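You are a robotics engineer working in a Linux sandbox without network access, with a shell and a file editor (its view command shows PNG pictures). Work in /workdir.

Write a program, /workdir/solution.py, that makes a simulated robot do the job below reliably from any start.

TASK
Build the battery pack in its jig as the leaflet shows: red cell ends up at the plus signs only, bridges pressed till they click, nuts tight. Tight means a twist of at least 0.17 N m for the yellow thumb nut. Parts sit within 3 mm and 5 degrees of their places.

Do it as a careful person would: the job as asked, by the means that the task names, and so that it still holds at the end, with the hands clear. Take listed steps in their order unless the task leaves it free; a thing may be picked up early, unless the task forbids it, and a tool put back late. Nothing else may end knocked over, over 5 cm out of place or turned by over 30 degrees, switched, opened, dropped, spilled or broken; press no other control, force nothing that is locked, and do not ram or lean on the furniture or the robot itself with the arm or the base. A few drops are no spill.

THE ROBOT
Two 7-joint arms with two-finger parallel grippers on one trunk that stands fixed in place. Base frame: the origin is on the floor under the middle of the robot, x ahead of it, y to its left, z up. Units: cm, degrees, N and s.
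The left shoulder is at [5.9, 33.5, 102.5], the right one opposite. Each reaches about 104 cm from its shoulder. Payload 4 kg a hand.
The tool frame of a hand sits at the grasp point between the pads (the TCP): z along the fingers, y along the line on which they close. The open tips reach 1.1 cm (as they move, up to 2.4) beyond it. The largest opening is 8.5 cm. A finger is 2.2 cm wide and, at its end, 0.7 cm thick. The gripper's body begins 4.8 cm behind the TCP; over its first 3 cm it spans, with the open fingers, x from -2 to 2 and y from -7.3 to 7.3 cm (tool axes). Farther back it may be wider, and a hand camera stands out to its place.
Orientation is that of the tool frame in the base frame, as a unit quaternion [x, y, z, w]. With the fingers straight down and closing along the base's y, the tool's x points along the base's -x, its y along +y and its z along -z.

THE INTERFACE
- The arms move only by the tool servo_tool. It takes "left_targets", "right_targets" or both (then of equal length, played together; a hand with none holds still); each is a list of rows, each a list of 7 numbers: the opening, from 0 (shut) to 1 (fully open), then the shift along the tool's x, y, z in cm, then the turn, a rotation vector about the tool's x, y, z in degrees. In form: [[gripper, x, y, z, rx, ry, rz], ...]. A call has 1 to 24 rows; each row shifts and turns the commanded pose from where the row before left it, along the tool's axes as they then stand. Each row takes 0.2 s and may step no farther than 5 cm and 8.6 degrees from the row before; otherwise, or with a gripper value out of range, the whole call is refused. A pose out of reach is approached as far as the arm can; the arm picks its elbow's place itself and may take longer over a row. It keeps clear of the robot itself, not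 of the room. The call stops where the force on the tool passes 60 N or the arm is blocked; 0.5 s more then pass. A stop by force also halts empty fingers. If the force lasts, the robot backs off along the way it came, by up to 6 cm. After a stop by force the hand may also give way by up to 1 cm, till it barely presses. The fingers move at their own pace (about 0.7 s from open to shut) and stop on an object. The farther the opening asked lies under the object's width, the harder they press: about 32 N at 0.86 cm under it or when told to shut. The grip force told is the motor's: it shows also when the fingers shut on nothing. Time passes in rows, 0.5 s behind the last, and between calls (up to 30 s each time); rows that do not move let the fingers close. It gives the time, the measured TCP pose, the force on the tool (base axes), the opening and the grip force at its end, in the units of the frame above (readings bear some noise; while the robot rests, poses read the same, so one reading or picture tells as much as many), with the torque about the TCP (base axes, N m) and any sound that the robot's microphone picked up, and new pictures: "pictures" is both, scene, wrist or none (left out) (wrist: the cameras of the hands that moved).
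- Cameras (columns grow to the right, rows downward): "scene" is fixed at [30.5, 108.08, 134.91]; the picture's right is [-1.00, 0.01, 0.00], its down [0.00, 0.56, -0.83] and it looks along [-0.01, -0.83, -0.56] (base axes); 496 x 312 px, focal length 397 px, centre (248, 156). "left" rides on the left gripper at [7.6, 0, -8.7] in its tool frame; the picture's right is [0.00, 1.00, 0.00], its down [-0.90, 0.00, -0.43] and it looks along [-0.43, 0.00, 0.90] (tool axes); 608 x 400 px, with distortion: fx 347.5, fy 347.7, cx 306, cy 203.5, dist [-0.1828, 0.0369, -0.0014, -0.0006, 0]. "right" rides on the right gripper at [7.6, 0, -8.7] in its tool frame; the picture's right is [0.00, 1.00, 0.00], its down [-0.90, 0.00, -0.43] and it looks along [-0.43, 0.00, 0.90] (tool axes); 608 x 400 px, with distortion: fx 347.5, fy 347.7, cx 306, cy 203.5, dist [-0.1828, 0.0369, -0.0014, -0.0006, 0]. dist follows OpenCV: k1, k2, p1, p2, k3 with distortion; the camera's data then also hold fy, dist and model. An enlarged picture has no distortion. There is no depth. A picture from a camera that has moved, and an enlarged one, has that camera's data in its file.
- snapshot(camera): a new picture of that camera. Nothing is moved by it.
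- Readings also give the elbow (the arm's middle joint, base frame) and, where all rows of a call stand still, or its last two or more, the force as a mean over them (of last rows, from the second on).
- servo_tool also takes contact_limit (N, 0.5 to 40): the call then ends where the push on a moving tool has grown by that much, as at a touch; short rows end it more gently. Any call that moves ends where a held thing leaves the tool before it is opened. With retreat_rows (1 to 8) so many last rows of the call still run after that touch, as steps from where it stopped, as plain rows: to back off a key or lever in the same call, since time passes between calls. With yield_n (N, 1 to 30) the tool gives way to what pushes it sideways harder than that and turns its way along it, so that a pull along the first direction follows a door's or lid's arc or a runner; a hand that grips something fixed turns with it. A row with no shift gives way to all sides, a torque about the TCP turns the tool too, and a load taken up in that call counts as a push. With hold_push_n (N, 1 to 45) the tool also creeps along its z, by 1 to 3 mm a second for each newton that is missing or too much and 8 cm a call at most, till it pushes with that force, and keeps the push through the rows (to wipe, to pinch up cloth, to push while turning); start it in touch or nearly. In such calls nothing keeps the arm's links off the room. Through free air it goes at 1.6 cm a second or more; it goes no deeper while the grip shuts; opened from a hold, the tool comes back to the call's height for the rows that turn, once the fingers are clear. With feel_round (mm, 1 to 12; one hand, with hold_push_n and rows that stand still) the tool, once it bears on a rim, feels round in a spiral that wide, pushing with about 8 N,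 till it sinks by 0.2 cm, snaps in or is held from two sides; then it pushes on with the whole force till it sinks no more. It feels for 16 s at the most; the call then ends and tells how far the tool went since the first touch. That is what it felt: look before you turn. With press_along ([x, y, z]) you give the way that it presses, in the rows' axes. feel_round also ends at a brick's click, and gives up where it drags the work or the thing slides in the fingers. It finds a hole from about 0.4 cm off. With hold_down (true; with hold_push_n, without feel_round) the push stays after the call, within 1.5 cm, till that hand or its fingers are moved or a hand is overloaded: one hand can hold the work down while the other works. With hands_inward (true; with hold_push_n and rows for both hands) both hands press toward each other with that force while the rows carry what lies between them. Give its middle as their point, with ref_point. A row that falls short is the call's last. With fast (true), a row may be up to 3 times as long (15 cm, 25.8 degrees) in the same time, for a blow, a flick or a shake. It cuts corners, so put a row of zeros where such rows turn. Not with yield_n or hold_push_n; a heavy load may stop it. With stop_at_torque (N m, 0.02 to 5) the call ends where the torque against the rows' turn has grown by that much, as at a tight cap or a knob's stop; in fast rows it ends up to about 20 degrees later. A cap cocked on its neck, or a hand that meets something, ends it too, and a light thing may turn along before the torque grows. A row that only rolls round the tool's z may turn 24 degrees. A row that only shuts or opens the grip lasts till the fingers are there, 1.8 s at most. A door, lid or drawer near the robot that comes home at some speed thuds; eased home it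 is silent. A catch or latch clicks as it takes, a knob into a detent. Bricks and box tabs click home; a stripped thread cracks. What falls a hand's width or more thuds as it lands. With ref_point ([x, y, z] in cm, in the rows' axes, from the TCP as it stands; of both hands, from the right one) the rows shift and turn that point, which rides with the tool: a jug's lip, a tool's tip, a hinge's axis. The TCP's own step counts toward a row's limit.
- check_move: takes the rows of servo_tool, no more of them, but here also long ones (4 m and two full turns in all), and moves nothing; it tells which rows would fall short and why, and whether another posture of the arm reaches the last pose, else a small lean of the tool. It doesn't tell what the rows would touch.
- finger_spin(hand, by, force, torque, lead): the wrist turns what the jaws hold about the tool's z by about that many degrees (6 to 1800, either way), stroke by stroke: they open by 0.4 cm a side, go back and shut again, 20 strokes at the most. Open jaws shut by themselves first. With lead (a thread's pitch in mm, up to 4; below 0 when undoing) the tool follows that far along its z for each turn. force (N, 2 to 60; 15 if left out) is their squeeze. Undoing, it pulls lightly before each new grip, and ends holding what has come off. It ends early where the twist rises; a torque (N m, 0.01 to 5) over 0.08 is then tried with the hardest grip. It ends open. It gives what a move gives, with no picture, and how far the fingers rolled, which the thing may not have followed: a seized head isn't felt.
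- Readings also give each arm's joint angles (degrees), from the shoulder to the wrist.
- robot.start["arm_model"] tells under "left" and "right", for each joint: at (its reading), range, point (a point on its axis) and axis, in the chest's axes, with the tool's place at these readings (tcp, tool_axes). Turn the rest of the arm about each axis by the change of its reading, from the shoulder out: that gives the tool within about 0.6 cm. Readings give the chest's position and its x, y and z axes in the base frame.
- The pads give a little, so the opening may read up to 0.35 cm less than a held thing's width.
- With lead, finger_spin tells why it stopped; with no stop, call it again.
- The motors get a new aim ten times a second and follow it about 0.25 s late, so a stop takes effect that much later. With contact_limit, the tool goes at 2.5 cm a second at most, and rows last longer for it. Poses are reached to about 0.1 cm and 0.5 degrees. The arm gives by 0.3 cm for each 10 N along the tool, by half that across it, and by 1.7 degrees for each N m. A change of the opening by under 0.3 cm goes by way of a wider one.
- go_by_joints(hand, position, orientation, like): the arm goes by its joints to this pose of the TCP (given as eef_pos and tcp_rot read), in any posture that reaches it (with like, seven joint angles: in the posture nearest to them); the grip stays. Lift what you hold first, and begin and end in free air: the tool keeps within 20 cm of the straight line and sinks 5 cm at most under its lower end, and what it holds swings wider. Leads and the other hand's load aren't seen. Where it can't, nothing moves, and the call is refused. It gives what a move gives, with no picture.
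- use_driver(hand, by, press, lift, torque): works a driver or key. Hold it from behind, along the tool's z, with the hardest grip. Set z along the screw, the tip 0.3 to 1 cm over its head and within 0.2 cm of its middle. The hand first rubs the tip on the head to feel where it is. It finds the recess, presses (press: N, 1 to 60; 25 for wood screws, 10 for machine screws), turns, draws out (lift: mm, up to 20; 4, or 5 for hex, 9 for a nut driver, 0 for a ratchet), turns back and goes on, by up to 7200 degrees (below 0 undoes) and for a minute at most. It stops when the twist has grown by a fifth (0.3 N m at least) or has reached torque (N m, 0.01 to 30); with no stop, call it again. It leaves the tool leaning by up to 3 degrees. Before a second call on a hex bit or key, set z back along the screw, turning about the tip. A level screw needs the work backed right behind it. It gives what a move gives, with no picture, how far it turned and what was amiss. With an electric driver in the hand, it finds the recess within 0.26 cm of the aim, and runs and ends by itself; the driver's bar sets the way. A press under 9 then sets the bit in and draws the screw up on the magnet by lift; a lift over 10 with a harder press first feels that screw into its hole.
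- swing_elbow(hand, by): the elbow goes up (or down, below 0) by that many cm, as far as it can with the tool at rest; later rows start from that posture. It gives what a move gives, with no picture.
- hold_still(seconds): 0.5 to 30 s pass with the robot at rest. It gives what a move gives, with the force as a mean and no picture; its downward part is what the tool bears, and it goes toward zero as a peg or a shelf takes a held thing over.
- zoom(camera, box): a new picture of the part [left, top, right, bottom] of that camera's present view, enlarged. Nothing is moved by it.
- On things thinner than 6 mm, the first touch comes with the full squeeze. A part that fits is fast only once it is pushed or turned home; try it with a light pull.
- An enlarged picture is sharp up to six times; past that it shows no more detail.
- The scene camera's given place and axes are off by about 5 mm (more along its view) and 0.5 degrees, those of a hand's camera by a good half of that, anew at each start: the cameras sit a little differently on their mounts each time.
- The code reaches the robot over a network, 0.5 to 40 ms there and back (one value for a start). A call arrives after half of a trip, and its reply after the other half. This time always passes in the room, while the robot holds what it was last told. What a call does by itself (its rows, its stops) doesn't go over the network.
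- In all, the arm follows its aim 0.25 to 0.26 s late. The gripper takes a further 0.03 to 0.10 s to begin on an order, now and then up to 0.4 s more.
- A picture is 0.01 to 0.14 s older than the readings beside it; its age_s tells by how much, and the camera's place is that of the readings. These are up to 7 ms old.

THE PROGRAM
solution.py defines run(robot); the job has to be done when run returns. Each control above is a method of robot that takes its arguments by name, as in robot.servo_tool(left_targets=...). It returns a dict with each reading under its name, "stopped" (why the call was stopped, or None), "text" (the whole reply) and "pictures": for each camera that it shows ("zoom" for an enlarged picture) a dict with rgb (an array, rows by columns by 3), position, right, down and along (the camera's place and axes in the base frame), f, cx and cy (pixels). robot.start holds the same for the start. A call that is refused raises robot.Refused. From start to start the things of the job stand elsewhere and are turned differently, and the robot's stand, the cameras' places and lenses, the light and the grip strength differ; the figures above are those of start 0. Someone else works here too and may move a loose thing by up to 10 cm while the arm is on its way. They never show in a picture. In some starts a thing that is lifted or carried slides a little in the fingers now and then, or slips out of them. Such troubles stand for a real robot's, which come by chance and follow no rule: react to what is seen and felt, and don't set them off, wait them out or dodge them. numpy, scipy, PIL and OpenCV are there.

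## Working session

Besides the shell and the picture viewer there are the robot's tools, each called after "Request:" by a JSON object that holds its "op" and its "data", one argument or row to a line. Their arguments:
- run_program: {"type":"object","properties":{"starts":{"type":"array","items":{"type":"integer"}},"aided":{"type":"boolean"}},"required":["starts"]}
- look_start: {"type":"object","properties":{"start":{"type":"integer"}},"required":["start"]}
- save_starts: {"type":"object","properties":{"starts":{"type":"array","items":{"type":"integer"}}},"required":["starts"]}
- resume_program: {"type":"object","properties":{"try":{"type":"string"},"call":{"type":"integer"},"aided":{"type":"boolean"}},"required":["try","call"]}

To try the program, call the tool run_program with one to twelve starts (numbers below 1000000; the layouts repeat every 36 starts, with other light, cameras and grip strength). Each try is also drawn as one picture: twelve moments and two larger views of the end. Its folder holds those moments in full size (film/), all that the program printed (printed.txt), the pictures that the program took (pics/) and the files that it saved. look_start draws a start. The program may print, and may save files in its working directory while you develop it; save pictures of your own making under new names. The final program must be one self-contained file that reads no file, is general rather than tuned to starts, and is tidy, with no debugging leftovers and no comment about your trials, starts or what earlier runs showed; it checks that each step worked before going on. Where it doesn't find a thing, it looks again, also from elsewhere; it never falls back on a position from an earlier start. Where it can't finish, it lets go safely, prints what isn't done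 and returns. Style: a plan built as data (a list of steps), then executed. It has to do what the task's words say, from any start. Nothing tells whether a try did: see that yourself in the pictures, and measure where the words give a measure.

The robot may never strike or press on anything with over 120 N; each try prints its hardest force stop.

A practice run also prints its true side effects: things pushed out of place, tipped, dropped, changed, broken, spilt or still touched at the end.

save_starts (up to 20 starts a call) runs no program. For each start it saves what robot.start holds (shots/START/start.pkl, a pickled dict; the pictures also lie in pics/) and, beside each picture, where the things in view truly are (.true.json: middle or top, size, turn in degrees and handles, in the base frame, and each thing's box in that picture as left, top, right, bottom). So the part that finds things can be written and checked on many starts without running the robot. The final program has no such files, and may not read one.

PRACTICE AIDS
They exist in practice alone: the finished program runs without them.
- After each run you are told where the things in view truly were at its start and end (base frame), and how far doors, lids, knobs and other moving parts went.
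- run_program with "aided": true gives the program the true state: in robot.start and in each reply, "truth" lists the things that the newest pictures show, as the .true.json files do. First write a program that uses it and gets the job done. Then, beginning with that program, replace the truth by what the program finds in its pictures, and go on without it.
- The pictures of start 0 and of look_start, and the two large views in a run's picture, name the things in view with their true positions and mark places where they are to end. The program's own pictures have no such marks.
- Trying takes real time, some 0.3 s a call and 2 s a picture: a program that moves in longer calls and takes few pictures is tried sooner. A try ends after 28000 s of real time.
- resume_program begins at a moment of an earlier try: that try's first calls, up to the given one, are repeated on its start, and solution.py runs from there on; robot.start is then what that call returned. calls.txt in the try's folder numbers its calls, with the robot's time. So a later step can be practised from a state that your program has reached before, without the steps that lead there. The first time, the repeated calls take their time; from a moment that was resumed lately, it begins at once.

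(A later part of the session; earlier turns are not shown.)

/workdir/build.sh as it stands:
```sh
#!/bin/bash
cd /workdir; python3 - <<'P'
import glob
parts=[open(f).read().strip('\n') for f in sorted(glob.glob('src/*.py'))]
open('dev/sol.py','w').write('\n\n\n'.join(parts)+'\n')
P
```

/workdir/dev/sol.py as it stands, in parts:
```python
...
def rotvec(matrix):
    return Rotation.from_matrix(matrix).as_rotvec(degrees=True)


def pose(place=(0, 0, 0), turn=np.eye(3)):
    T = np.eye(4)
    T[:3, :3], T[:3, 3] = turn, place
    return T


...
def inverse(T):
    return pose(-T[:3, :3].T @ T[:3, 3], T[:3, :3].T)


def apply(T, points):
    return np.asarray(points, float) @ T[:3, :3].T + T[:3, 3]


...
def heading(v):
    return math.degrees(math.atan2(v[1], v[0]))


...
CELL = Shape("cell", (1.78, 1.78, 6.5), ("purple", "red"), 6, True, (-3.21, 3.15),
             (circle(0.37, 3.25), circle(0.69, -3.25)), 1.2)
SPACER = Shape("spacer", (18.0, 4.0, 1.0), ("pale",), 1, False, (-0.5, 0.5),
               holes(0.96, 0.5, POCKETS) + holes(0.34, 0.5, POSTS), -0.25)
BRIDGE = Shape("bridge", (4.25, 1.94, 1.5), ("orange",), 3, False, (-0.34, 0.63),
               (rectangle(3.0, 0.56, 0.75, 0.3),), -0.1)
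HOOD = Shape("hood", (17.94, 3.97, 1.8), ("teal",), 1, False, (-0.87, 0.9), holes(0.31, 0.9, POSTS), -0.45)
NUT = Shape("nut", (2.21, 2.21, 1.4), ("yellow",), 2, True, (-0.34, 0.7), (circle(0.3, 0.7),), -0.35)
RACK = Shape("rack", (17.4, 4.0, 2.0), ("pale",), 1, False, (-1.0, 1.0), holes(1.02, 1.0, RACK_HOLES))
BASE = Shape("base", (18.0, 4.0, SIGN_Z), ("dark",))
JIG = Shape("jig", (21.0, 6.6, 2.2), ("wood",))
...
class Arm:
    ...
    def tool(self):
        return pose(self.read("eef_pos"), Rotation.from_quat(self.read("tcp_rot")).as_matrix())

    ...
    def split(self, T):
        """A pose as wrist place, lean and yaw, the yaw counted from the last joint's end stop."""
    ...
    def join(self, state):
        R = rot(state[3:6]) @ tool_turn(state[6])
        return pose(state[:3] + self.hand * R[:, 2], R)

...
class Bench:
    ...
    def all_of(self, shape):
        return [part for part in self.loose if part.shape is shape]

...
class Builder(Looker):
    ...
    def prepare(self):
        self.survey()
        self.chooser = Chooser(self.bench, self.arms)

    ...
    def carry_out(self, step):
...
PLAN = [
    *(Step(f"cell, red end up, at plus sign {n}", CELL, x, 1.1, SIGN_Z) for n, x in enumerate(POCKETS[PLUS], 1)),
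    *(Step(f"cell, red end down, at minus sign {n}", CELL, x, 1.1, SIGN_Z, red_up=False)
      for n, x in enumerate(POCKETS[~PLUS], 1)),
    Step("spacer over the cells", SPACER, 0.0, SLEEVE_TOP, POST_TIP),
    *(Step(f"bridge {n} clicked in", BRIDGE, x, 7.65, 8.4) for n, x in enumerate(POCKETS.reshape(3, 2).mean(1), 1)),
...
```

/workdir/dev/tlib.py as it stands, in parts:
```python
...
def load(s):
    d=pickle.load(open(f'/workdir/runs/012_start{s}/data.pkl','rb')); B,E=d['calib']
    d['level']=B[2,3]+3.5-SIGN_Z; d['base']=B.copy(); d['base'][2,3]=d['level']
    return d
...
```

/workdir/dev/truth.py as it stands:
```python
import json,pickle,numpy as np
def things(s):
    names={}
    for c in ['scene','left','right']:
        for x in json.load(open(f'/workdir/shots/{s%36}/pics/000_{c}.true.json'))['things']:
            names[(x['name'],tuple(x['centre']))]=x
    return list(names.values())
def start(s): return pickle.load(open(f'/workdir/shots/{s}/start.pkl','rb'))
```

```bash
cd /workdir; python3 - <<'P'
import json,sys
sys.path.insert(0,'dev')
import truth
for t in truth.things(11): print(t)
s=truth.start(11); print(s.keys()); print(s['text'][:1500] if 'text' in s else '')
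P
head -5 runs/011_start11/calls.txt; ls runs/011_start11 runs/011_start11/film
```

```text
{'name': 'purple cell', 'centre': [31.8, 20.7, 77.4], 'size': [1.8, 1.8, 6.5], 'yaw': 110.0, 'tilt': 0, 'foot_top_z': [74.2, 80.7]}
{'name': 'purple cell', 'centre': [37.5, 19.0, 77.8], 'size': [1.8, 1.8, 6.5], 'yaw': -90.0, 'tilt': 180, 'foot_top_z': [74.6, 81.1]}
{'name': 'purple cell', 'centre': [39.6, 0.2, 77.4], 'size': [1.8, 1.8, 6.5], 'yaw': -151.0, 'tilt': 0, 'foot_top_z': [74.2, 80.7], 'box': [517, 20, 576, 52]}
{'name': 'purple cell', 'centre': [37.5, 13.4, 77.8], 'size': [1.8, 1.8, 6.5], 'yaw': -90.0, 'tilt': 180, 'foot_top_z': [74.6, 81.1]}
{'name': 'purple cell', 'centre': [30.2, 14.5, 77.4], 'size': [1.8, 1.8, 6.5], 'yaw': -122.0, 'tilt': 0, 'foot_top_z': [74.2, 80.7]}
{'name': 'purple cell', 'centre': [37.5, 10.6, 77.8], 'size': [1.8, 1.8, 6.5], 'yaw': -90.0, 'tilt': 180, 'foot_top_z': [74.6, 81.1], 'box': [614, 20, 621, 37]}
{'name': 'cell spacer', 'centre': [33.6, -19.5, 74.7], 'size': [18.0, 4.0, 1.0], 'yaw': 89.0, 'tilt': 0, 'foot_top_z': [74.2, 75.2], 'box': [242, -31, 439, -14]}
{'name': 'pack hood', 'centre': [40.7, -13.4, 75.1], 'size': [18.0, 4.0, 1.8], 'yaw': 98.0, 'tilt': 0, 'foot_top_z': [74.2, 76.0], 'box': [308, -3, 502, 76]}
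{'name': 'link bridge', 'centre': [45.3, 14.5, 74.9], 'size': [4.3, 2.0, 1.5], 'yaw': -180.0, 'tilt': 0, 'foot_top_z': [74.2, 75.7], 'box': [606, 80, 628, 121]}
{'name': 'link bridge', 'centre': [43.0, 8.6, 74.9], 'size': [4.3, 2.0, 1.5], 'yaw': -71.0, 'tilt': 0, 'foot_top_z': [74.2, 75.7], 'box': [567, 59, 609, 94]}
{'name': 'link bridge', 'centre': [57.9, 14.4, 74.9], 'size': [4.3, 2.0, 1.5], 'yaw': -84.0, 'tilt': 0, 'foot_top_z': [74.2, 75.7], 'box': [576, 189, 609, 209]}
{'name': 'yellow thumb nut', 'centre': [54.4, -30.0, 74.9], 'size': [2.3, 2.3, 1.4], 'yaw': -51.0, 'tilt': 0, 'foot_top_z': [74.2, 75.6], 'box': [227, 157, 250, 181]}
{'name': 'yellow thumb nut', 'centre': [57.4, -12.9, 74.9], 'size': [2.3, 2.3, 1.4], 'yaw': -62.0, 'tilt': 0, 'foot_top_z': [74.2, 75.6], 'box': [382, 184, 404, 206]}
{'name': 'pack base', 'centre': [50.5, -3.5, 79.9], 'size': [18.0, 4.0, 10.3], 'yaw': -90.0, 'tilt': 0, 'foot_top_z': [74.8, 85.1], 'box': [401, 115, 609, 174]}
{'name': 'leaflet', 'centre': [77.5, -2.5, 87.5], 'size': [42.0, 19.3, 26.5], 'yaw': -88.0, 'tilt': 0, 'foot_top_z': [74.2, 100.7], 'box': [297, 252, 630, 437]}
{'name': 'amplifier board', 'centre': [59.9, 50.5, 77.3], 'size': [4.0, 3.4, 6.1], 'yaw': -90.0, 'tilt': 0, 'foot_top_z': [74.2, 80.3]}
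dict_keys(['stopped', 'text', 't', 'left_eef_pos', 'left_tcp_rot', 'left_ft_force', 'left_torque', 'left_finger_gap', 'left_finger_force', 'left_joint angles', 'left_elbow', 'right_eef_pos', 'right_tcp_rot', 'right_ft_force', 'right_torque', 'right_finger_gap', 'right_finger_force', 'right_joint angles', 'right_elbow', 'chest position', 'chest axes', 'pictures', 'arm_model'])
t: 0.0
left_eef_pos: [51.13, 18.37, 101.38]
left_tcp_rot: [0.0, 1.0, 0.0, 0.0]
left_ft_force: [0.4, 0.4, 0.0]
left_torque: [-0.01, -0.04, 0.0]
left_finger_gap: 8.52
left_finger_force: 0.1
left_joint angles: [-12.1, 32.6, -51.0, 80.4, 25.3, 78.8, 140.7]
left_elbow: [28.03, 38.39, 138.17]
right_eef_pos: [49.23, -23.06, 101.48]
right_tcp_rot: [0.0, 1.0, 0.0, 0.001]
right_ft_force: [0.4, 0.3, -0.9]
right_torque: [0.0, 0.0, -0.03]
right_finger_gap: 8.51
right_finger_force: 0.1
right_joint angles: [-25.1, 32.6, -62.5, 86.4, 29.2, 78.7, 140.5]
right_elbow: [25.58, -43.15, 138.29]
chest position: [-0.01, 0.0, 102.5]
chest axes: [[1.0, 0.0, 0.0], [0.0, 1.0, 0.0], [0.0, 0.0, 1.0]]
1 2.3 s servo_tool
2 5.2 s servo_tool
3 6.2 s servo_tool
4 6.9 s servo_tool
5 7.8 s servo_tool
runs/011_start11:
calls.txt
film
film.png
nut_held.pkl
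nut_held.png
nut_in0.pkl
nut_in0.png
nut_in1.pkl
nut_in1.png
nut_s00.pkl
nut_s00.png
nut_s01.pkl
nut_s01.png
nut_s02.pkl
nut_s02.png
nut_s03.pkl
nut_s03.png
nut_s04.pkl
nut_s04.png
nut_s05.pkl
nut_s05.png
nut_s06.pkl
nut_s06.png
nut_s10.pkl
nut_s10.png
pics
printed.txt
solution.py

runs/011_start11/film:
00_132s.png
01_147s.png
02_154s.png
03_172s.png
04_192s.png
05_214s.png
06_225s.png
07_270s.png
08_334s.png
09_396s.png
10_428s.png
11_465s.png
```

```bash
cd /workdir; python3 - <<'P'
import sys,numpy as np
sys.path.insert(0,'dev')
import truth
known={'purple cell','cell spacer','link bridge','pack hood','yellow thumb nut','pack base','leaflet'}
for s in range(36):
    T=truth.things(s)
    for t in T:
        if t['name'] not in known:
            d=min(np.hypot(*(np.array(t['centre'][:2])-u['centre'][:2])) for u in T if u['name'] in known and u['name']!='leaflet')
            print(s,t['name'],t['centre'],t['size'],round(d))
P
cat > dev/wrap.py <<'P'
"""dev wrapper: logs calls, dumps states for resume"""
import sys,time,pickle,os,glob,traceback; sys.path.insert(0,'/workdir/dev')
import sol
from sol import *
import truth as TR
np.set_printoptions(precision=2,suppress=True,linewidth=200)
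NAMES={'purple cell':CELL,'cell spacer':SPACER,'link bridge':BRIDGE,'pack hood':HOOD,'yellow thumb nut':NUT}
SHAPES={s.name:s for s in (CELL,SPACER,BRIDGE,HOOD,NUT,RACK,BASE,JIG)}
class Proxy:
    def __init__(s,robot,n=0):
        s.r=robot; s.start=robot.start; s.Refused=robot.Refused; s.n=n; s.t=0; s.truth=robot.start.get('truth'); s.f=open('log.txt','w'); s.npic=0; s.t0=time.time()
    def log(s,*a):
        print(f'[{s.n} {s.t:.0f}s]',*a,file=s.f); s.f.flush()
    def __getattr__(s,name):
        f=getattr(s.r,name)
        def call(**k):
            who='>'.join(fr.name for fr in traceback.extract_stack()[:-1] if fr.filename.endswith('sol.py') and fr.name not in('follow','<lambda>','run','persist','carry_out','<genexpr>'))
            try: r=f(**k)
            except s.r.Refused as e:
                s.log(who,name,'REFUSED',e); raise
            s.n+=1; s.t=r.get('t',s.t)
            if r.get('pictures'):
                s.npic+=len(r['pictures']); s.truth=r.get('truth',s.truth)
            side='left' if 'left_targets' in k or k.get('hand')=='left' else 'right'
            if name in('snapshot','zoom'): s.log(who,name,k['camera'],'pic',s.npic)
            else:
                extra=[l for l in r['text'].split('\n') if not l.startswith(('t:','left_','right_','chest','truth'))]
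                s.log(who,side[0],name[:6],len(k.get(side+'_targets',())),{a:b for a,b in k.items() if 'targets' not in a and a not in('hand','press_along','ref_point')} or '',r.get(side+'_eef_pos'),'F',r.get(side+'_ft_force'),'M',r.get(side+'_torque'),'g',r.get(side+'_finger_gap'),r.get(side+'_finger_force'),' | '.join(extra)[:260])
            return r
        return call
class P(pickle.Pickler):
    def persistent_id(s,o):
        if isinstance(o,Proxy): return 'robot'
        if isinstance(o,Shape): return o.name
class U(pickle.Unpickler):
    def persistent_load(s,i): return s.robot if i=='robot' else SHAPES[i]
def dump(b,tag):
    for a in b.arms: a.readings={k:v for k,v in a.readings.items() if k not in('pictures','truth')}
    P(open(f'state_{b.robot.n}_{tag}.pkl','wb')).dump(b)
def restore(robot,path):
    u=U(open(path,'rb')); u.robot=Proxy(robot,int(os.path.basename(path).split('_')[1])); return u.load()
def true_near(px,shape,place):
    c=[t for t in px.truth or [] if NAMES.get(t['name']) is shape]
    return min(c,key=lambda t:np.linalg.norm(np.array(t['centre'])-place),default=None)
def layout(robot):
    L=robot.start['left_eef_pos']
    return min(range(36),key=lambda s:np.linalg.norm(np.array(TR.start(s)['left_eef_pos'])-L))
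P
cat > solution.py <<'P'
import sys; sys.path.insert(0,'/workdir/dev')
from wrap import *
class Dev(Builder):
    def log_load(self,arm,T,edges,view):
        px=self.robot; W=arm.tool@T; t=true_near(px,arm.load.shape,W[:3,3])
        d=T[:3,3]-arm.load.pose[:3,3]
        tr=None if t is None else apply(inverse(arm.tool),t['centre'])-arm.load.pose[:3,3]
        px.log('   LOAD',arm.load.shape.name,'fit-nominal',d,'turn',rotvec(T[:3,:3]@arm.load.pose[:3,:3].T),'edges %.2f'%edges,'true-nominal',tr,t and t['tilt'])
def run(robot):
    px=Proxy(robot); b=Dev(px); S=layout(robot)
    b.prepare(); dump(b,'prep')
    TT=TR.things(S); tb=[t for t in TT if t['name']=='pack base'][0]
    print('prep',px.n,px.t,'real',round(time.time()-px.t0),'base',[a.base[:3,3] for a in b.arms],[round(heading(a.base[:3,0]),1) for a in b.arms],tb['centre'],tb['yaw'],[a.camera_error for a in b.arms])
    print({s.name:len(b.bench.all_of(s)) for s in SHAPES.values()})
    for i,step in enumerate(PLAN[:-2]):
        dump(b,f'step{i}')
        try: b.carry_out(step)
        except Trouble as e:
            print('TROUBLE',step.words,e); break
        print(i,px.n,px.t,'real',round(time.time()-px.t0))
P
./build.sh
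```

```text
2 amplifier board [59.9, 40.5, 77.3] [4.0, 3.4, 6.1] 28
7 amplifier board [69.9, 50.5, 77.3] [4.0, 3.4, 6.1] 27
9 amplifier board [54.9, 85.5, 77.3] [4.0, 3.4, 6.1] 21
10 amplifier board [54.9, 85.5, 77.3] [4.0, 3.4, 6.1] 31
10 dome tweeter [63.5, 86.5, 75.3] [2.2, 2.2, 2.2] 32
11 amplifier board [59.9, 50.5, 77.3] [4.0, 3.4, 6.1] 36
26 amplifier board [59.9, 50.5, 77.3] [4.0, 3.4, 6.1] 31
27 amplifier board [59.9, 50.5, 77.3] [4.0, 3.4, 6.1] 28
```

Request:
{"op": "run_program", "data": {
  "starts": [11,0,7,12],
  "aided": true
}}

```text
start 11: the program crashed; ended at 50 s after 29 calls; force stops 0; side effects: none; picture: runs/013_start11/film.png
truly, at the start (base frame, cm): purple cell middle [31.8, 20.7, 77.4], turned 110.0 degrees; purple cell middle [37.5, 19.0, 77.8], turned -90.0 degrees; purple cell middle [39.6, 0.2, 77.4], turned -151.0 degrees; purple cell middle [37.5, 13.4, 77.8], turned -90.0 degrees; purple cell middle [30.2, 14.5, 77.4], turned -122.0 degrees; purple cell middle [37.5, 10.6, 77.8], turned -90.0 degrees; cell spacer middle [33.6, -19.5, 74.7], turned 89.0 degrees; pack hood middle [40.7, -13.4, 75.1], turned 98.0 degrees; link bridge middle [45.3, 14.5, 74.9], turned -180.0 degrees; link bridge middle [43.0, 8.6, 74.9], turned -71.0 degrees; link bridge middle [57.9, 14.4, 74.9], turned -84.0 degrees; yellow thumb nut middle [54.4, -30.0, 74.9], turned -51.0 degrees; yellow thumb nut middle [57.4, -12.9, 74.9], turned -62.0 degrees; pack base middle [50.5, -3.5, 79.9], turned -90.0 degrees; leaflet middle [77.5, -2.5, 87.5], turned -88.0 degrees; amplifier board middle [59.9, 50.5, 77.3], turned -90.0 degrees
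truly, at the end (base frame, cm): purple cell middle [31.8, 20.7, 77.4], turned 110.0 degrees; purple cell middle [37.5, 19.0, 77.8], turned -90.0 degrees; purple cell middle [39.6, 0.2, 77.4], turned -151.0 degrees; purple cell middle [37.5, 13.4, 77.8], turned -90.0 degrees; purple cell middle [30.2, 14.5, 77.4], turned -122.0 degrees; purple cell middle [37.5, 10.6, 77.8], turned -90.0 degrees; cell spacer middle [33.6, -19.5, 74.7], turned 89.0 degrees; pack hood middle [40.7, -13.4, 75.1], turned 98.0 degrees; link bridge middle [45.3, 14.5, 74.9], turned -180.0 degrees; link bridge middle [43.0, 8.6, 74.9], turned -71.0 degrees; link bridge middle [57.9, 14.4, 74.9], turned -84.0 degrees; yellow thumb nut middle [54.4, -30.0, 74.9], turned -51.0 degrees; yellow thumb nut middle [57.4, -12.9, 74.9], turned -62.0 degrees; pack base middle [50.5, -3.5, 79.9], turned -90.0 degrees; leaflet middle [77.5, -2.5, 87.5], turned -88.0 degrees
Traceback (most recent call last):
  File "solution.py", line 11, in run
    b.prepare(); dump(b,'prep')
                 ~~~~^^^^^^^^^^
  File "/workdir/dev/wrap.py", line 39, in dump
    P(open(f'state_{b.robot.n}_{tag}.pkl','wb')).dump(b)
    ~~~~~~~~~~~~~~~~~~~~~~~~~~~~~~~~~~~~~~~~~~~~~~~~~^^^
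_pickle.PicklingError: Can't pickle <class '<run_path>.Dev'>: import of module '<run_path>' failed

start 0: the program crashed; ended at 57 s after 28 calls; force stops 0; side effects: none; picture: runs/013_start0/film.png
truly, at the start (base frame, cm): purple cell middle [24.1, 52.9, 77.4], turned 81.0 degrees; purple cell middle [32.5, 54.0, 77.8], turned -90.0 degrees; purple cell middle [26.8, 40.6, 77.4], turned 17.0 degrees; purple cell middle [32.5, 48.4, 77.8], turned -90.0 degrees; purple cell middle [35.6, 42.1, 77.4], turned -64.0 degrees; purple cell middle [32.5, 45.6, 77.8], turned -90.0 degrees; cell spacer middle [23.4, 17.4, 74.7], turned 86.0 degrees; pack hood middle [34.2, 18.2, 75.1], turned -78.0 degrees; link bridge middle [42.3, 47.9, 74.9], turned -52.0 degrees; link bridge middle [45.2, 56.2, 74.9], turned 50.0 degrees; link bridge middle [50.7, 58.3, 74.9], turned 95.0 degrees; yellow thumb nut middle [43.8, 15.3, 74.9], turned 175.0 degrees; yellow thumb nut middle [48.1, 10.3, 74.9], turned 61.0 degrees; pack base middle [45.5, 31.5, 79.9], turned -90.0 degrees
truly, at the end (base frame, cm): purple cell middle [24.1, 52.9, 77.4], turned 81.0 degrees; purple cell middle [32.5, 54.0, 77.8], turned -90.0 degrees; purple cell middle [26.8, 40.6, 77.4], turned 17.0 degrees; purple cell middle [32.5, 48.4, 77.8], turned -90.0 degrees; purple cell middle [35.6, 42.1, 77.4], turned -64.0 degrees; purple cell middle [32.5, 45.6, 77.8], turned -90.0 degrees; cell spacer middle [23.4, 17.4, 74.7], turned 86.0 degrees; pack hood middle [34.2, 18.2, 75.1], turned -78.0 degrees; link bridge middle [42.3, 47.9, 74.9], turned -52.0 degrees; link bridge middle [45.2, 56.2, 74.9], turned 50.0 degrees; link bridge middle [50.7, 58.3, 74.9], turned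 95.0 degrees; yellow thumb nut middle [43.8, 15.3, 74.9], turned 175.0 degrees; yellow thumb nut middle [48.1, 10.3, 74.9], turned 61.0 degrees; pack base middle [45.5, 31.5, 79.9], turned -90.0 degrees; leaflet middle [74.3, 28.9, 87.5], turned -100.0 degrees
Traceback (most recent call last):
  File "solution.py", line 11, in run
    b.prepare(); dump(b,'prep')
                 ~~~~^^^^^^^^^^
  File "/workdir/dev/wrap.py", line 39, in dump
    P(open(f'state_{b.robot.n}_{tag}.pkl','wb')).dump(b)
    ~~~~~~~~~~~~~~~~~~~~~~~~~~~~~~~~~~~~~~~~~~~~~~~~~^^^
_pickle.PicklingError: Can't pickle <class '<run_path>.Dev'>: import of module '<run_path>' failed

start 7: the program crashed; ended at 50 s after 29 calls; force stops 0; side effects: none; picture: runs/013_start7/film.png
truly, at the start (base frame, cm): purple cell middle [40.6, 19.9, 77.4], turned 85.0 degrees; purple cell middle [47.5, 19.0, 77.8], turned -90.0 degrees; purple cell middle [51.4, -2.3, 77.4], turned -149.0 degrees; purple cell middle [47.5, 13.4, 77.8], turned -90.0 degrees; purple cell middle [43.0, -0.2, 77.4], turned -144.0 degrees; purple cell middle [47.5, 10.6, 77.8], turned -90.0 degrees; cell spacer middle [42.4, -20.1, 74.7], turned -95.0 degrees; pack hood middle [58.6, -26.4, 75.1], turned 8.0 degrees; link bridge middle [60.1, 17.3, 74.9], turned 177.0 degrees; link bridge middle [68.2, 23.1, 74.9], turned 20.0 degrees; link bridge middle [63.9, 11.2, 74.9], turned -131.0 degrees; yellow thumb nut middle [59.2, -17.3, 74.9], turned -80.0 degrees; yellow thumb nut middle [65.5, -17.3, 74.9], turned 84.0 degrees; pack base middle [60.5, -3.5, 79.9], turned -90.0 degrees; amplifier board middle [69.9, 50.5, 77.3], turned -90.0 degrees
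truly, at the end (base frame, cm): purple cell middle [40.6, 19.9, 77.4], turned 85.0 degrees; purple cell middle [47.5, 19.0, 77.8], turned -90.0 degrees; purple cell middle [51.4, -2.3, 77.4], turned -149.0 degrees; purple cell middle [47.5, 13.4, 77.8], turned -90.0 degrees; purple cell middle [43.0, -0.2, 77.4], turned -144.0 degrees; purple cell middle [47.5, 10.6, 77.8], turned -90.0 degrees; cell spacer middle [42.4, -20.1, 74.7], turned -95.0 degrees; pack hood middle [58.6, -26.4, 75.1], turned 8.0 degrees; link bridge middle [60.1, 17.3, 74.9], turned 177.0 degrees; link bridge middle [68.2, 23.1, 74.9], turned 20.0 degrees; link bridge middle [63.9, 11.2, 74.9], turned -131.0 degrees; yellow thumb nut middle [59.2, -17.3, 74.9], turned -80.0 degrees; yellow thumb nut middle [65.5, -17.3, 74.9], turned 84.0 degrees; pack base middle [60.5, -3.5, 79.9], turned -90.0 degrees; leaflet middle [83.1, -8.7, 87.5], turned -99.0 degrees
Traceback (most recent call last):
  File "solution.py", line 11, in run
    b.prepare(); dump(b,'prep')
                 ~~~~^^^^^^^^^^
  File "/workdir/dev/wrap.py", line 39, in dump
    P(open(f'state_{b.robot.n}_{tag}.pkl','wb')).dump(b)
    ~~~~~~~~~~~~~~~~~~~~~~~~~~~~~~~~~~~~~~~~~~~~~~~~~^^^
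_pickle.PicklingError: Can't pickle <class '<run_path>.Dev'>: import of module '<run_path>' failed

start 12: the program crashed; ended at 50 s after 29 calls; force stops 0; side effects: none; picture: runs/013_start12/film.png
truly, at the start (base frame, cm): purple cell middle [69.3, 12.5, 77.4], turned -38.0 degrees; purple cell middle [68.2, 22.3, 77.8], turned -135.0 degrees; purple cell middle [59.4, 27.9, 77.4], turned -73.0 degrees; purple cell middle [64.3, 18.3, 77.8], turned -135.0 degrees; purple cell middle [55.8, 2.9, 77.4], turned -16.0 degrees; purple cell middle [62.3, 16.3, 77.8], turned -135.0 degrees; cell spacer middle [43.4, -0.6, 74.7], turned -24.0 degrees; pack hood middle [47.6, -20.9, 75.1], turned 139.0 degrees; link bridge middle [76.4, 18.7, 74.9], turned -105.0 degrees; link bridge middle [74.5, -4.4, 74.9], turned -125.0 degrees; link bridge middle [84.0, 11.6, 74.9], turned 73.0 degrees; yellow thumb nut middle [35.3, -8.2, 74.9], turned -170.0 degrees; yellow thumb nut middle [55.7, -14.9, 74.9], turned 11.0 degrees; pack base middle [61.5, -2.8, 79.9], turned -135.0 degrees; leaflet middle [83.2, -22.0, 87.5], turned -139.0 degrees
truly, at the end (base frame, cm): purple cell middle [69.3, 12.5, 77.4], turned -38.0 degrees; purple cell middle [68.2, 22.3, 77.8], turned -135.0 degrees; purple cell middle [59.4, 27.9, 77.4], turned -73.0 degrees; purple cell middle [64.3, 18.3, 77.8], turned -135.0 degrees; purple cell middle [55.8, 2.9, 77.4], turned -16.0 degrees; purple cell middle [62.3, 16.3, 77.8], turned -135.0 degrees; cell spacer middle [43.4, -0.6, 74.7], turned -24.0 degrees; pack hood middle [47.6, -20.9, 75.1], turned 139.0 degrees; link bridge middle [76.4, 18.7, 74.9], turned -105.0 degrees; link bridge middle [74.5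, -4.4, 74.9], turned -125.0 degrees; link bridge middle [84.0, 11.6, 74.9], turned 73.0 degrees; yellow thumb nut middle [35.3, -8.2, 74.9], turned -170.0 degrees; yellow thumb nut middle [55.7, -14.9, 74.9], turned 11.0 degrees; pack base middle [61.5, -2.8, 79.9], turned -135.0 degrees; leaflet middle [83.2, -22.0, 87.5], turned -139.0 degrees
Traceback (most recent call last):
  File "solution.py", line 11, in run
    b.prepare(); dump(b,'prep')
                 ~~~~^^^^^^^^^^
  File "/workdir/dev/wrap.py", line 39, in dump
    P(open(f'state_{b.robot.n}_{tag}.pkl','wb')).dump(b)
    ~~~~~~~~~~~~~~~~~~~~~~~~~~~~~~~~~~~~~~~~~~~~~~~~~^^^
_pickle.PicklingError: Can't pickle <class '<run_path>.Dev'>: import of module '<run_path>' failed
```

```bash
cd /workdir; cat >> dev/wrap.py <<'P'
class Dev(Builder):
    def log_load(self,arm,T,edges,view):
        px=self.robot; W=arm.tool@T; t=true_near(px,arm.load.shape,W[:3,3])
        d=T[:3,3]-arm.load.pose[:3,3]
        tr=None if t is None else apply(inverse(arm.tool),t['centre'])-arm.load.pose[:3,3]
        px.log('   LOAD',arm.load.shape.name,'fit-nominal',d,'turn',rotvec(T[:3,:3]@arm.load.pose[:3,:3].T),'edges %.2f'%edges,'true-nominal',tr,t and t['tilt'])
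P
cat > solution.py <<'P'
import sys; sys.path.insert(0,'/workdir/dev')
from wrap import *
def run(robot):
    px=Proxy(robot); b=Dev(px); S=layout(robot)
    b.prepare(); dump(b,'prep')
    TT=TR.things(S); tb=[t for t in TT if t['name']=='pack base'][0]
    px.log('prep','real',round(time.time()-px.t0),'base',[a.base[:3,3] for a in b.arms],[round(heading(a.base[:3,0]),1) for a in b.arms],tb['centre'],tb['yaw'],[a.camera_error for a in b.arms])
    px.log({s.name:len(b.bench.all_of(s)) for s in SHAPES.values()})
    for i,step in enumerate(PLAN[:-2]):
        dump(b,f'step{i}')
        try: b.carry_out(step)
        except Trouble as e:
            print('TROUBLE',step.words,e); break
        px.log('DONE',i,'real',round(time.time()-px.t0))
P
cat runs/013_start11/log.txt | cut -c1-170
```

```text
[1 2s] prepare>survey>find_base>go r servo_ 8  [37.96, -22.0, 119.97] F [-0.5, -0.2, -0.5] M [0.0, -0.01, 0.01] g 8.51 0.1 right joints allow a turn about the tool's z of
[2 2s] prepare>survey>find_base>picture snapshot right pic 1
[3 5s] prepare>survey>find_base>go r servo_ 11  [27.78, -55.96, 113.87] F [-0.4, 0.3, 0.0] M [0.0, 0.02, 0.01] g 8.51 0.1 right joints allow a turn about the tool's z of:
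[4 7s] prepare>survey>find_base>go l servo_ 9  [38.13, 22.06, 120.06] F [-0.2, 0.1, 0.0] M [-0.03, 0.03, 0.01] g 8.52 0.0 left joints allow a turn about the tool's z of: 
[5 7s] prepare>survey>find_base>picture snapshot left pic 2
[6 14s] prepare>survey>find_base>travel>go l servo_ 11  [43.13, -6.66, 101.61] F [0.0, -0.8, -0.1] M [-0.01, 0.01, -0.01] g 8.52 0.0 left joints allow a turn about the to
[7 14s] prepare>survey>find_base>picture snapshot left pic 3
[8 16s] prepare>survey>calibrate>travel>go l servo_ 5  [41.58, 0.37, 99.86] F [0.1, -0.5, 0.8] M [0.0, 0.0, 0.03] g 8.52 0.1 left joints allow a turn about the tool's z o
[9 16s] prepare>survey>calibrate>picture snapshot left pic 4
[10 18s] prepare>survey>calibrate>travel>go l servo_ 11  [49.64, -4.26, 95.17] F [-0.7, -0.6, 0.5] M [-0.01, 0.02, -0.02] g 8.52 0.2 left joints allow a turn about the to
[11 18s] prepare>survey>calibrate>picture snapshot left pic 5
[12 21s] prepare>survey>calibrate>travel>go l servo_ 12  [50.38, -9.93, 95.62] F [0.3, -0.6, 0.9] M [0.0, 0.01, 0.01] g 8.52 0.0 left joints allow a turn about the tool's
[13 21s] prepare>survey>calibrate>picture snapshot left pic 6
[14 24s] prepare>survey>calibrate>travel>go l servo_ 12  [46.4, 12.37, 95.66] F [-0.1, -0.8, 0.3] M [0.01, 0.0, 0.02] g 8.52 0.1 left joints allow a turn about the tool's
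[15 24s] prepare>survey>calibrate>picture snapshot left pic 7
[16 27s] prepare>survey>calibrate>travel>go l servo_ 11  [57.28, -0.76, 93.38] F [0.3, 1.7, 0.0] M [-0.01, -0.02, 0.01] g 8.52 0.1 left joints allow a turn about the tool
[17 27s] prepare>survey>calibrate>picture snapshot left pic 8
[18 33s] prepare>survey>calibrate>travel>travel>go l servo_ 24  [28.37, 55.38, 113.62] F [0.2, -0.8, -0.4] M [0.0, -0.01, -0.04] g 8.52 0.2 left joints allow a turn about
[19 34s] prepare>survey>calibrate>travel>travel>go l servo_ 2  [28.08, 55.9, 113.87] F [-0.5, -1.6, -0.1] M [-0.02, -0.01, -0.01] g 8.52 0.1 left joints allow a turn abou
[20 38s] prepare>survey>calibrate>travel>go r servo_ 18  [47.01, 5.95, 99.73] F [-0.1, 0.7, -0.2] M [0.01, 0.02, -0.03] g 8.51 0.0 right joints allow a turn about the too
[21 38s] prepare>survey>calibrate>picture snapshot right pic 9
[22 41s] prepare>survey>calibrate>travel>go r servo_ 11  [38.3, -3.94, 90.42] F [-0.5, -0.2, -0.3] M [-0.01, 0.02, 0.0] g 8.51 0.1 right joints allow a turn about the too
[23 41s] prepare>survey>calibrate>picture snapshot right pic 10
[24 44s] prepare>survey>calibrate>travel>go r servo_ 12  [56.16, -5.8, 95.61] F [0.0, 0.0, 0.7] M [0.01, -0.01, -0.02] g 8.51 0.0 right joints allow a turn about the tool
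[25 44s] prepare>survey>calibrate>picture snapshot right pic 11
[26 47s] prepare>survey>calibrate>travel>go r servo_ 12  [51.69, -6.2, 102.13] F [0.1, 0.2, 1.0] M [-0.02, -0.01, 0.01] g 8.51 0.0 right joints allow a turn about the too
[27 47s] prepare>survey>calibrate>picture snapshot right pic 12
[28 50s] prepare>survey>calibrate>travel>go r servo_ 11  [44.72, -8.02, 93.57] F [-0.9, 0.0, 0.4] M [-0.01, 0.01, -0.03] g 8.51 0.0 right joints allow a turn about the to
[29 50s] prepare>survey>calibrate>picture snapshot right pic 13
```

Request:
{"op": "run_program", "data": {
  "starts": [11,0],
  "aided": true
}}

```text
start 11: the program ran to its end; ended at 214 s after 136 calls; force stops 0; side effects: none; picture: runs/014_start11/film.png
truly, at the start (base frame, cm): purple cell middle [31.8, 20.7, 77.4], turned 110.0 degrees; purple cell middle [37.5, 19.0, 77.8], turned -90.0 degrees; purple cell middle [39.6, 0.2, 77.4], turned -151.0 degrees; purple cell middle [37.5, 13.4, 77.8], turned -90.0 degrees; purple cell middle [30.2, 14.5, 77.4], turned -122.0 degrees; purple cell middle [37.5, 10.6, 77.8], turned -90.0 degrees; cell spacer middle [33.6, -19.5, 74.7], turned 89.0 degrees; pack hood middle [40.7, -13.4, 75.1], turned 98.0 degrees; link bridge middle [45.3, 14.5, 74.9], turned -180.0 degrees; link bridge middle [43.0, 8.6, 74.9], turned -71.0 degrees; link bridge middle [57.9, 14.4, 74.9], turned -84.0 degrees; yellow thumb nut middle [54.4, -30.0, 74.9], turned -51.0 degrees; yellow thumb nut middle [57.4, -12.9, 74.9], turned -62.0 degrees; pack base middle [50.5, -3.5, 79.9], turned -90.0 degrees; leaflet middle [77.5, -2.5, 87.5], turned -88.0 degrees; amplifier board middle [59.9, 50.5, 77.3], turned -90.0 degrees
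truly, at the end (base frame, cm): purple cell middle [50.5, -7.0, 78.5], turned 79.0 degrees; purple cell middle [50.5, -0.1, 78.5], turned -120.0 degrees; purple cell middle [50.5, 2.2, 78.5], turned -1.0 degrees; purple cell middle [50.4, -9.3, 78.5], turned -122.0 degrees; purple cell middle [50.5, -2.4, 78.5], turned -151.0 degrees; purple cell middle [50.5, -4.7, 78.5], turned -90.0 degrees; cell spacer middle [41.5, -11.3, 78.0], turned 84.0 degrees; pack hood middle [40.7, -13.4, 75.1], turned 98.0 degrees; link bridge middle [45.3, 14.5, 74.9], turned -180.0 degrees; link bridge middle [43.0, 8.6, 74.9], turned -71.0 degrees; link bridge middle [57.9, 14.4, 74.9], turned -84.0 degrees; yellow thumb nut middle [54.4, -30.0, 74.9], turned -51.0 degrees; yellow thumb nut middle [57.4, -12.9, 74.9], turned -62.0 degrees; pack base middle [50.5, -3.5, 79.9], turned -90.0 degrees; leaflet middle [77.5, -2.5, 87.5], turned -88.0 degrees
TROUBLE spacer over the cells the spacer slipped out of the right hand

start 0: the program ran to its end; ended at 198 s after 89 calls; force stops 0; side effects: pack cell2 is still touched; picture: runs/014_start0/film.png
truly, at the start (base frame, cm): purple cell middle [24.1, 52.9, 77.4], turned 81.0 degrees; purple cell middle [32.5, 54.0, 77.8], turned -90.0 degrees; purple cell middle [26.8, 40.6, 77.4], turned 17.0 degrees; purple cell middle [32.5, 48.4, 77.8], turned -90.0 degrees; purple cell middle [35.6, 42.1, 77.4], turned -64.0 degrees; purple cell middle [32.5, 45.6, 77.8], turned -90.0 degrees; cell spacer middle [23.4, 17.4, 74.7], turned 86.0 degrees; pack hood middle [34.2, 18.2, 75.1], turned -78.0 degrees; link bridge middle [42.3, 47.9, 74.9], turned -52.0 degrees; link bridge middle [45.2, 56.2, 74.9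], turned 50.0 degrees; link bridge middle [50.7, 58.3, 74.9], turned 95.0 degrees; yellow thumb nut middle [43.8, 15.3, 74.9], turned 175.0 degrees; yellow thumb nut middle [48.1, 10.3, 74.9], turned 61.0 degrees; pack base middle [45.5, 31.5, 79.9], turned -90.0 degrees
truly, at the end (base frame, cm): purple cell middle [45.4, 32.7, 78.6], turned 36.0 degrees; purple cell middle [32.5, 54.0, 77.8], turned -90.0 degrees; purple cell middle [45.4, 28.2, 80.7], turned -32.0 degrees; purple cell middle [32.5, 48.4, 77.8], turned -90.0 degrees; purple cell middle [45.5, 37.3, 78.6], turned -79.0 degrees; purple cell middle [32.5, 45.6, 77.8], turned -90.0 degrees; cell spacer middle [23.4, 17.4, 74.7], turned 86.0 degrees; pack hood middle [34.2, 18.2, 75.1], turned -78.0 degrees; link bridge middle [42.3, 47.9, 74.9], turned -52.0 degrees; link bridge middle [45.2, 56.2, 74.9], turned 50.0 degrees; link bridge middle [50.7, 58.3, 74.9], turned 95.0 degrees; yellow thumb nut middle [43.8, 15.3, 74.9], turned 175.0 degrees; pack base middle [45.4, 31.5, 80.0], turned -90.0 degrees; leaflet middle [74.3, 28.9, 87.5], turned -100.0 degrees
TROUBLE cell, red end up, at plus sign 3 the cell won't go home
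```

```bash
cd /workdir; sed -i "s/if not l.startswith(('t:','left_','right_','chest','truth'))\]/if not l.startswith(('t:','left_','right_','chest','truth')) and 'joints allow' not in l]/" dev/wrap.py
cat > dev/lg.sh <<'P'
#!/bin/bash
# lg.sh run from to
awk -v a=$2 -v b=$3 '{n=substr($1,2)+0; if(n>=a&&n<=b) print}' /workdir/runs/$1/log.txt | sed -E 's/(left|right) joints allow[^|]*\|? ?//; s/servo_ //; s/the commanded pose now lies on the row.s line, as far along as the tool got//; s/the force on the tool changed by as much as was asked/TOUCH/; s/\(left hand\)|\(right hand\)//; s/'"'"'//g; s/contact_limit/cl/; s/, /,/g; s/  +/ /g' | grep -v 'picture \(snapshot\|zoom\)' | if [ -z "$4" ]; then sed -E 's/ M \[[^]]*\]//'; else cat; fi | cut -c1-${5:-230}
P
chmod +x dev/lg.sh; dev/lg.sh 014_start0 28 100
```

```text
[28 56s] prep real 59 base [array([45.53,31.57,74.2 ]),array([45.47,31.52,74.25])] [-89.9,-90.1] [45.5,31.5,79.9] -90.0 [array([-0.1 , 0.14,-0. , 0.01, 0.19,-0.07]),array([ 0.01,-0.08,-0. ,-0.18,-0.05, 0.1 ])]
[28 56s] {cell: 6,spacer: 1,bridge: 3,hood: 1,nut: 2,rack: 1,base: 0,jig: 0}
[29 67s] approach>travel>travel>go r 24 [28.12,-56.17,114.1] F [0.1,-0.3,0.4] g 8.53 0.1 
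[30 70s] approach>travel>go l 10 [35.51,42.17,88.38] F [0.1,-0.6,-0.4] g 3.11 0.1 
[32 72s] approach>slide l 3 {cl: 6} [35.7,42.11,84.32] F [0.1,0.7,0.0] g 3.11 0.1 
[34 74s] take>slide l 2 [35.58,42.04,83.69] F [0.3,-0.2,-0.3] g 3.11 0.1 
[35 76s] take>slide l 7 {cl: 4} [35.55,42.07,81.21] F [0.4,0.1,-0.2] g 3.11 0.0 
[36 77s] take>grip l 1 [35.57,42.03,81.22] F [-0.7,0.7,0.2] g 1.79 32.4 
[37 77s] LOAD cell fit-nominal [-0.19 0.01 0.07] turn [ 0. -0.34 -0. ] edges 0.66 true-nominal [-0.16 -0.08 -0.01] 1
[38 78s] take l 3 [35.55,42.03,83.8] F [0.5,0.0,-0.3] g 1.79 31.9 
[39 82s] put>travel>go l 15 [45.5,37.26,87.13] F [-0.6,0.1,0.1] g 1.79 31.6 
[40 82s] LOAD cell fit-nominal [-0.18 0.03 0.11] turn [-0. 0.2 -0. ] edges 0.67 true-nominal [-0.14 -0.01 0.1 ] 1
[41 83s] put>slide l 3 {cl: 4} [45.58,37.32,85.81] F [-0.6,0.2,0.5] g 1.79 31.4 
[42 84s] put>slide l 2 {cl: 4} [45.41,37.21,85.34] F [0.9,0.5,-0.5] g 1.79 32.3 
[43 88s] put>slide l 13 {cl: 4} [45.54,37.27,82.33] F [2.0,-3.0,0.0] g 1.79 32.2 stopped in row 13 : TOUCH; 
[44 88s] let_go>grip l 1 [45.51,37.34,82.36] F [0.2,-0.4,-0.5] g 2.86 0.0 
[45 90s] let_go>slide l 4 [45.42,37.4,85.42] F [0.2,-0.4,0.2] g 2.86 0.1 
[45 90s] DONE 0 real 95
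[46 94s] approach>travel>go l 15 [24.69,52.67,88.33] F [0.6,-0.4,-1.0] g 3.1 0.1 
[48 96s] approach>slide l 3 {cl: 6} [24.69,52.39,84.29] F [-0.3,-1.4,-0.2] g 3.1 0.0 
[50 98s] take>slide l 2 [24.57,52.75,83.64] F [0.1,0.8,-0.1] g 3.1 0.0 
[51 100s] take>slide l 7 {cl: 4} [24.04,52.67,81.24] F [0.4,0.9,0.3] g 3.1 0.1 
[52 100s] take>grip l 1 [24.05,52.68,81.26] F [0.2,0.7,0.0] g 1.82 31.5 
[53 100s] LOAD cell fit-nominal [-0.28 0.02 0.18] turn [-0. -3.87 -0. ] edges 0.60 true-nominal [ 0. -0.08 -0. ] 1
[54 102s] take l 3 [24.0,52.72,83.85] F [0.1,-0.3,0.0] g 1.82 32.3 
[55 106s] put>travel>go l 19 [45.44,32.68,87.04] F [0.2,0.1,-1.0] g 1.79 31.6 
[56 106s] LOAD cell fit-nominal [-0.3 0.02 0.2 ] turn [ 0. -2.71 -0. ] edges 0.60 true-nominal [-0. -0.09 -0.02] 1
[57 108s] put>slide l 3 {cl: 4} [45.41,32.56,85.77] F [0.1,-0.1,-0.2] g 1.79 31.5 
[58 108s] put>slide l 2 {cl: 4} [45.6,32.49,85.28] F [-0.9,0.0,0.2] g 1.79 31.9 
[59 112s] put>slide l 13 {cl: 4} [45.41,32.62,82.34] F [-0.2,-0.1,0.2] g 1.79 32.1 stopped in row 13 : TOUCH; 
[60 113s] let_go>grip l 1 [45.4,32.63,82.34] F [-0.1,-0.4,0.0] g 2.87 0.1 
[61 114s] let_go>slide l 4 [45.54,32.22,85.42] F [0.4,-0.5,0.2] g 2.87 0.0 
[61 114s] DONE 1 real 122
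[62 118s] approach>travel>go l 13 [28.52,39.42,88.24] F [-0.8,-0.5,0.4] g 3.08 0.0 
[64 120s] approach>slide l 3 {cl: 6} [27.64,40.09,84.27] F [0.0,1.0,0.1] g 3.08 0.0 
[66 122s] take>slide l 2 [27.67,40.14,83.77] F [-0.2,0.2,-0.6] g 3.08 0.0 
[67 124s] take>slide l 7 {cl: 4} [27.03,40.37,81.26] F [0.2,-0.1,-0.5] g 3.08 0.1 
[68 125s] take>grip l 1 [27.03,40.37,81.27] F [-1.0,0.6,0.2] g 1.81 32.1 
[69 125s] LOAD cell fit-nominal [-0.16 0.05 0.11] turn [-0. -1.61 -0. ] edges 0.78 true-nominal [-0.06 -0.03 0. ] 1
[70 126s] take l 3 [26.89,40.37,83.76] F [0.4,-0.8,-1.0] g 1.81 8.2 
[71 130s] put>travel>go l 18 [45.34,27.75,86.88] F [0.2,0.0,0.6] g 1.81 31.8 
[72 130s] LOAD cell fit-nominal [ 0.03 -0.03 -0.78] turn [-0. -1.98 -0. ] edges 0.53 true-nominal [ 0.29 -0.08 1.26] 1
[73 132s] put>slide l 3 {cl: 4} [45.46,27.69,85.81] F [-3.1,-1.3,1.9] g 1.81 31.4 
[74 133s] put>slide l 2 {cl: 4} [45.49,27.74,85.17] F [-1.6,-1.1,0.8] g 1.81 32.0 
[75 135s] put>slide l 13 {cl: 4} [45.51,27.84,83.58] F [-1.3,0.4,0.7] g 1.81 31.7 stopped in row 9 : TOUCH; 
[76 152s] put l 3 {hold_push_n: 8,feel_round: 3} [45.68,27.9,83.52] F [-5.2,-0.6,8.7] g 1.81 31.7 the left tool went since the first touch: [0.11,0.16,-0.06]
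[77 153s] put>slide l 4 [45.67,27.75,85.6] F [-0.7,0.7,0.1] g 1.81 31.5 
[78 153s] LOAD cell fit-nominal [0.16 0.07 0.41] turn [ -0. -10.74 0. ] edges 0.53 true-nominal [0.38 0.11 1.16] 1
[79 154s] put>slide l 1 {cl: 4} [45.59,27.74,85.43] F [0.3,0.3,-1.1] g 1.81 32.1 
[80 155s] put>slide l 2 {cl: 4} [45.49,27.73,84.96] F [1.9,0.3,-0.2] g 1.81 31.9 
[81 157s] put>slide l 13 {cl: 4} [45.48,27.73,83.52] F [1.6,0.2,0.9] g 1.81 32.4 stopped in row 8 : TOUCH; 
[82 174s] put l 3 {hold_push_n: 8,feel_round: 3} [45.49,27.9,83.44] F [-1.7,-2.7,10.2] g 1.81 31.4 the left tool went since the first touch: [0.0,0.2,-0.07]
[83 176s] put>slide l 4 [45.48,28.07,85.63] F [-0.2,-1.2,-0.7] g 1.81 31.8 
[84 176s] LOAD cell fit-nominal [ 0.18 -0.01 0.12] turn [-0. 0.31 -0. ] edges 0.52 true-nominal [ 0.38 -0.03 1.09] 2
[85 177s] put>slide l 1 {cl: 4} [45.49,27.81,85.49] F [0.1,0.8,-0.2] g 1.81 32.0 
[86 178s] put>slide l 2 {cl: 4} [45.54,27.79,84.96] F [1.3,1.5,-0.5] g 1.75 31.5 
[87 180s] put>slide l 13 {cl: 4} [45.38,27.72,83.47] F [-0.7,0.0,0.4] g 1.75 31.6 stopped in row 8 : TOUCH; 
[88 197s] put l 3 {hold_push_n: 8,feel_round: 3} [45.42,27.94,83.35] F [-1.3,-4.1,8.0] g 1.8 31.3 the left tool went since the first touch: [-0.02,0.25,-0.08]
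[89 198s] put>slide l 4 [45.36,28.01,85.52] F [2.2,-0.3,-1.7] g 1.8 32.1 
```

```bash
cd /workdir; dev/lg.sh 014_start11 28 200 | grep -E 'LOAD|prep|DONE|cell.:|TOUCH|thud'; dev/lg.sh 014_start11 128 200
```

```text
[28 49s] prepare>survey>calibrate>travel>go r 11 [44.73,-7.97,93.59] F [0.2,0.1,0.0] g 8.51 0.1 
[29 49s] prep real 58 base [array([50.47,-3.49,74.24]),array([50.44,-3.52,74.3 ])] [-90.1,-89.9] [50.5,-3.5,79.9] -90.0 [array([ 0.14, 0.06,-0.06,-0.09, 0.3 , 0.12]),array([ 0.06,-0.04,-0.2 , 0.26, 0.15, 0.07])]
[37 64s] LOAD cell fit-nominal [-0.06 -0.01 -0.02] turn [-0. 0.03 0. ] edges 0.88 true-nominal [-0.07 -0.01 -0.01] 0
[41 73s] LOAD cell fit-nominal [ 0.03 0.03 -0.12] turn [-0. -0.11 0. ] edges 0.76 true-nominal [ 0.01 -0.02 0.01] 0
[44 79s] put>slide r 13 {cl: 4} [50.49,2.34,82.17] F [-1.1,-1.2,-0.6] g 1.79 24.4 stopped in row 13 : TOUCH; 
[46 81s] DONE 0 real 92
[54 91s] LOAD cell fit-nominal [0.02 0.03 0.14] turn [-0. 0.04 -0. ] edges 0.81 true-nominal [0.07 0.05 0.24] 0
[57 96s] LOAD cell fit-nominal [0.08 0.05 0.04] turn [-0. -0.11 -0. ] edges 0.72 true-nominal [ 0.06 -0.02 0.22] 0
[60 102s] put>slide r 13 {cl: 4} [50.47,-2.25,82.26] F [-0.1,0.3,0.9] g 1.81 25.0 stopped in row 13 : TOUCH; 
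[62 104s] DONE 1 real 119
[70 114s] LOAD cell fit-nominal [0.01 0.02 0.08] turn [-0. -0.11 0. ] edges 0.82 true-nominal [0.02 0.06 0.11] 0
[73 120s] LOAD cell fit-nominal [ 0.02 -0.01 0.02] turn [-0. -0.22 -0. ] edges 0.77 true-nominal [ 0.05 -0. 0.15] 0
[76 125s] put>slide r 13 {cl: 4} [50.52,-6.85,82.29] F [0.0,-0.3,0.1] g 1.82 24.6 stopped in row 13 : TOUCH; 
[78 128s] DONE 2 real 145
[86 139s] LOAD cell fit-nominal [0.12 0.04 0.06] turn [-0. 2.06 0. ] edges 0.55 true-nominal [-0.03 0.01 0.12] 180
[89 144s] LOAD cell fit-nominal [-0.01 0.02 0.1 ] turn [ 0. 0.46 -0. ] edges 0.55 true-nominal [-0.06 -0.02 0.13] 180
[92 150s] put>slide r 13 {cl: 4} [50.46,-0.0,82.34] F [0.7,0.7,-0.4] g 1.79 24.8 stopped in row 13 : TOUCH; 
[94 152s] DONE 3 real 173
[102 163s] LOAD cell fit-nominal [0.06 0.06 0. ] turn [0. 1.42 0. ] edges 0.61 true-nominal [-0.04 -0.04 0.02] 179
[105 168s] LOAD cell fit-nominal [-0.06 0.01 0.03] turn [0. 0.32 0. ] edges 0.74 true-nominal [-0.08 -0.01 0.07] 179
[108 174s] put>slide r 13 {cl: 4} [50.51,-4.71,82.29] F [-0.5,1.3,0.4] g 1.81 24.7 stopped in row 13 : TOUCH; 
[110 176s] DONE 4 real 198
[118 186s] LOAD cell fit-nominal [-0.04 0.06 0.16] turn [ 0. 0.92 -0. ] edges 0.52 true-nominal [0.04 0.01 0.06] 179
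[121 192s] LOAD cell fit-nominal [0.03 0.05 0.21] turn [ 0. 0.06 -0. ] edges 0.58 true-nominal [0. 0.05 0.25] 180
[124 197s] put>slide r 13 {cl: 4} [50.39,-9.25,82.47] F [0.9,-0.6,0.5] g 1.79 24.7 stopped in row 13 : TOUCH; 
[126 200s] DONE 5 real 222
[134 209s] LOAD spacer fit-nominal [0.04 0.01 0.01] turn [-0. -0.21 0. ] edges 0.88 true-nominal [0.04 0.03 0.08] 0
[129 206s] approach>slide r 3 {cl: 6} [33.71,-19.36,78.55] F [-0.8,0.4,-0.3] g 5.29 0.0 
[131 207s] take>slide r 2 [33.64,-19.46,77.93] F [0.6,-0.6,-0.5] g 5.29 0.0 
[132 208s] take>slide r 3 {cl: 4} [33.57,-19.5,76.78] F [-0.5,0.4,-0.8] g 5.29 0.1 
[133 209s] take>grip r 1 [33.58,-19.49,76.79] F [-0.4,0.3,0.3] g 3.99 24.7 
[134 209s] LOAD spacer fit-nominal [0.04 0.01 0.01] turn [-0. -0.21 0. ] edges 0.88 true-nominal [0.04 0.03 0.08] 0
[135 211s] take r 3 [33.63,-19.36,79.36] F [0.3,-0.7,-0.6] g 3.99 24.1 
[136 214s] put>travel>go r 14 [43.38,-10.28,89.46] F [0.2,0.3,0.6] g 0.0 20.4 stopped in row 11 : the held thing left the tool; the commanded pose is now the measured one
```

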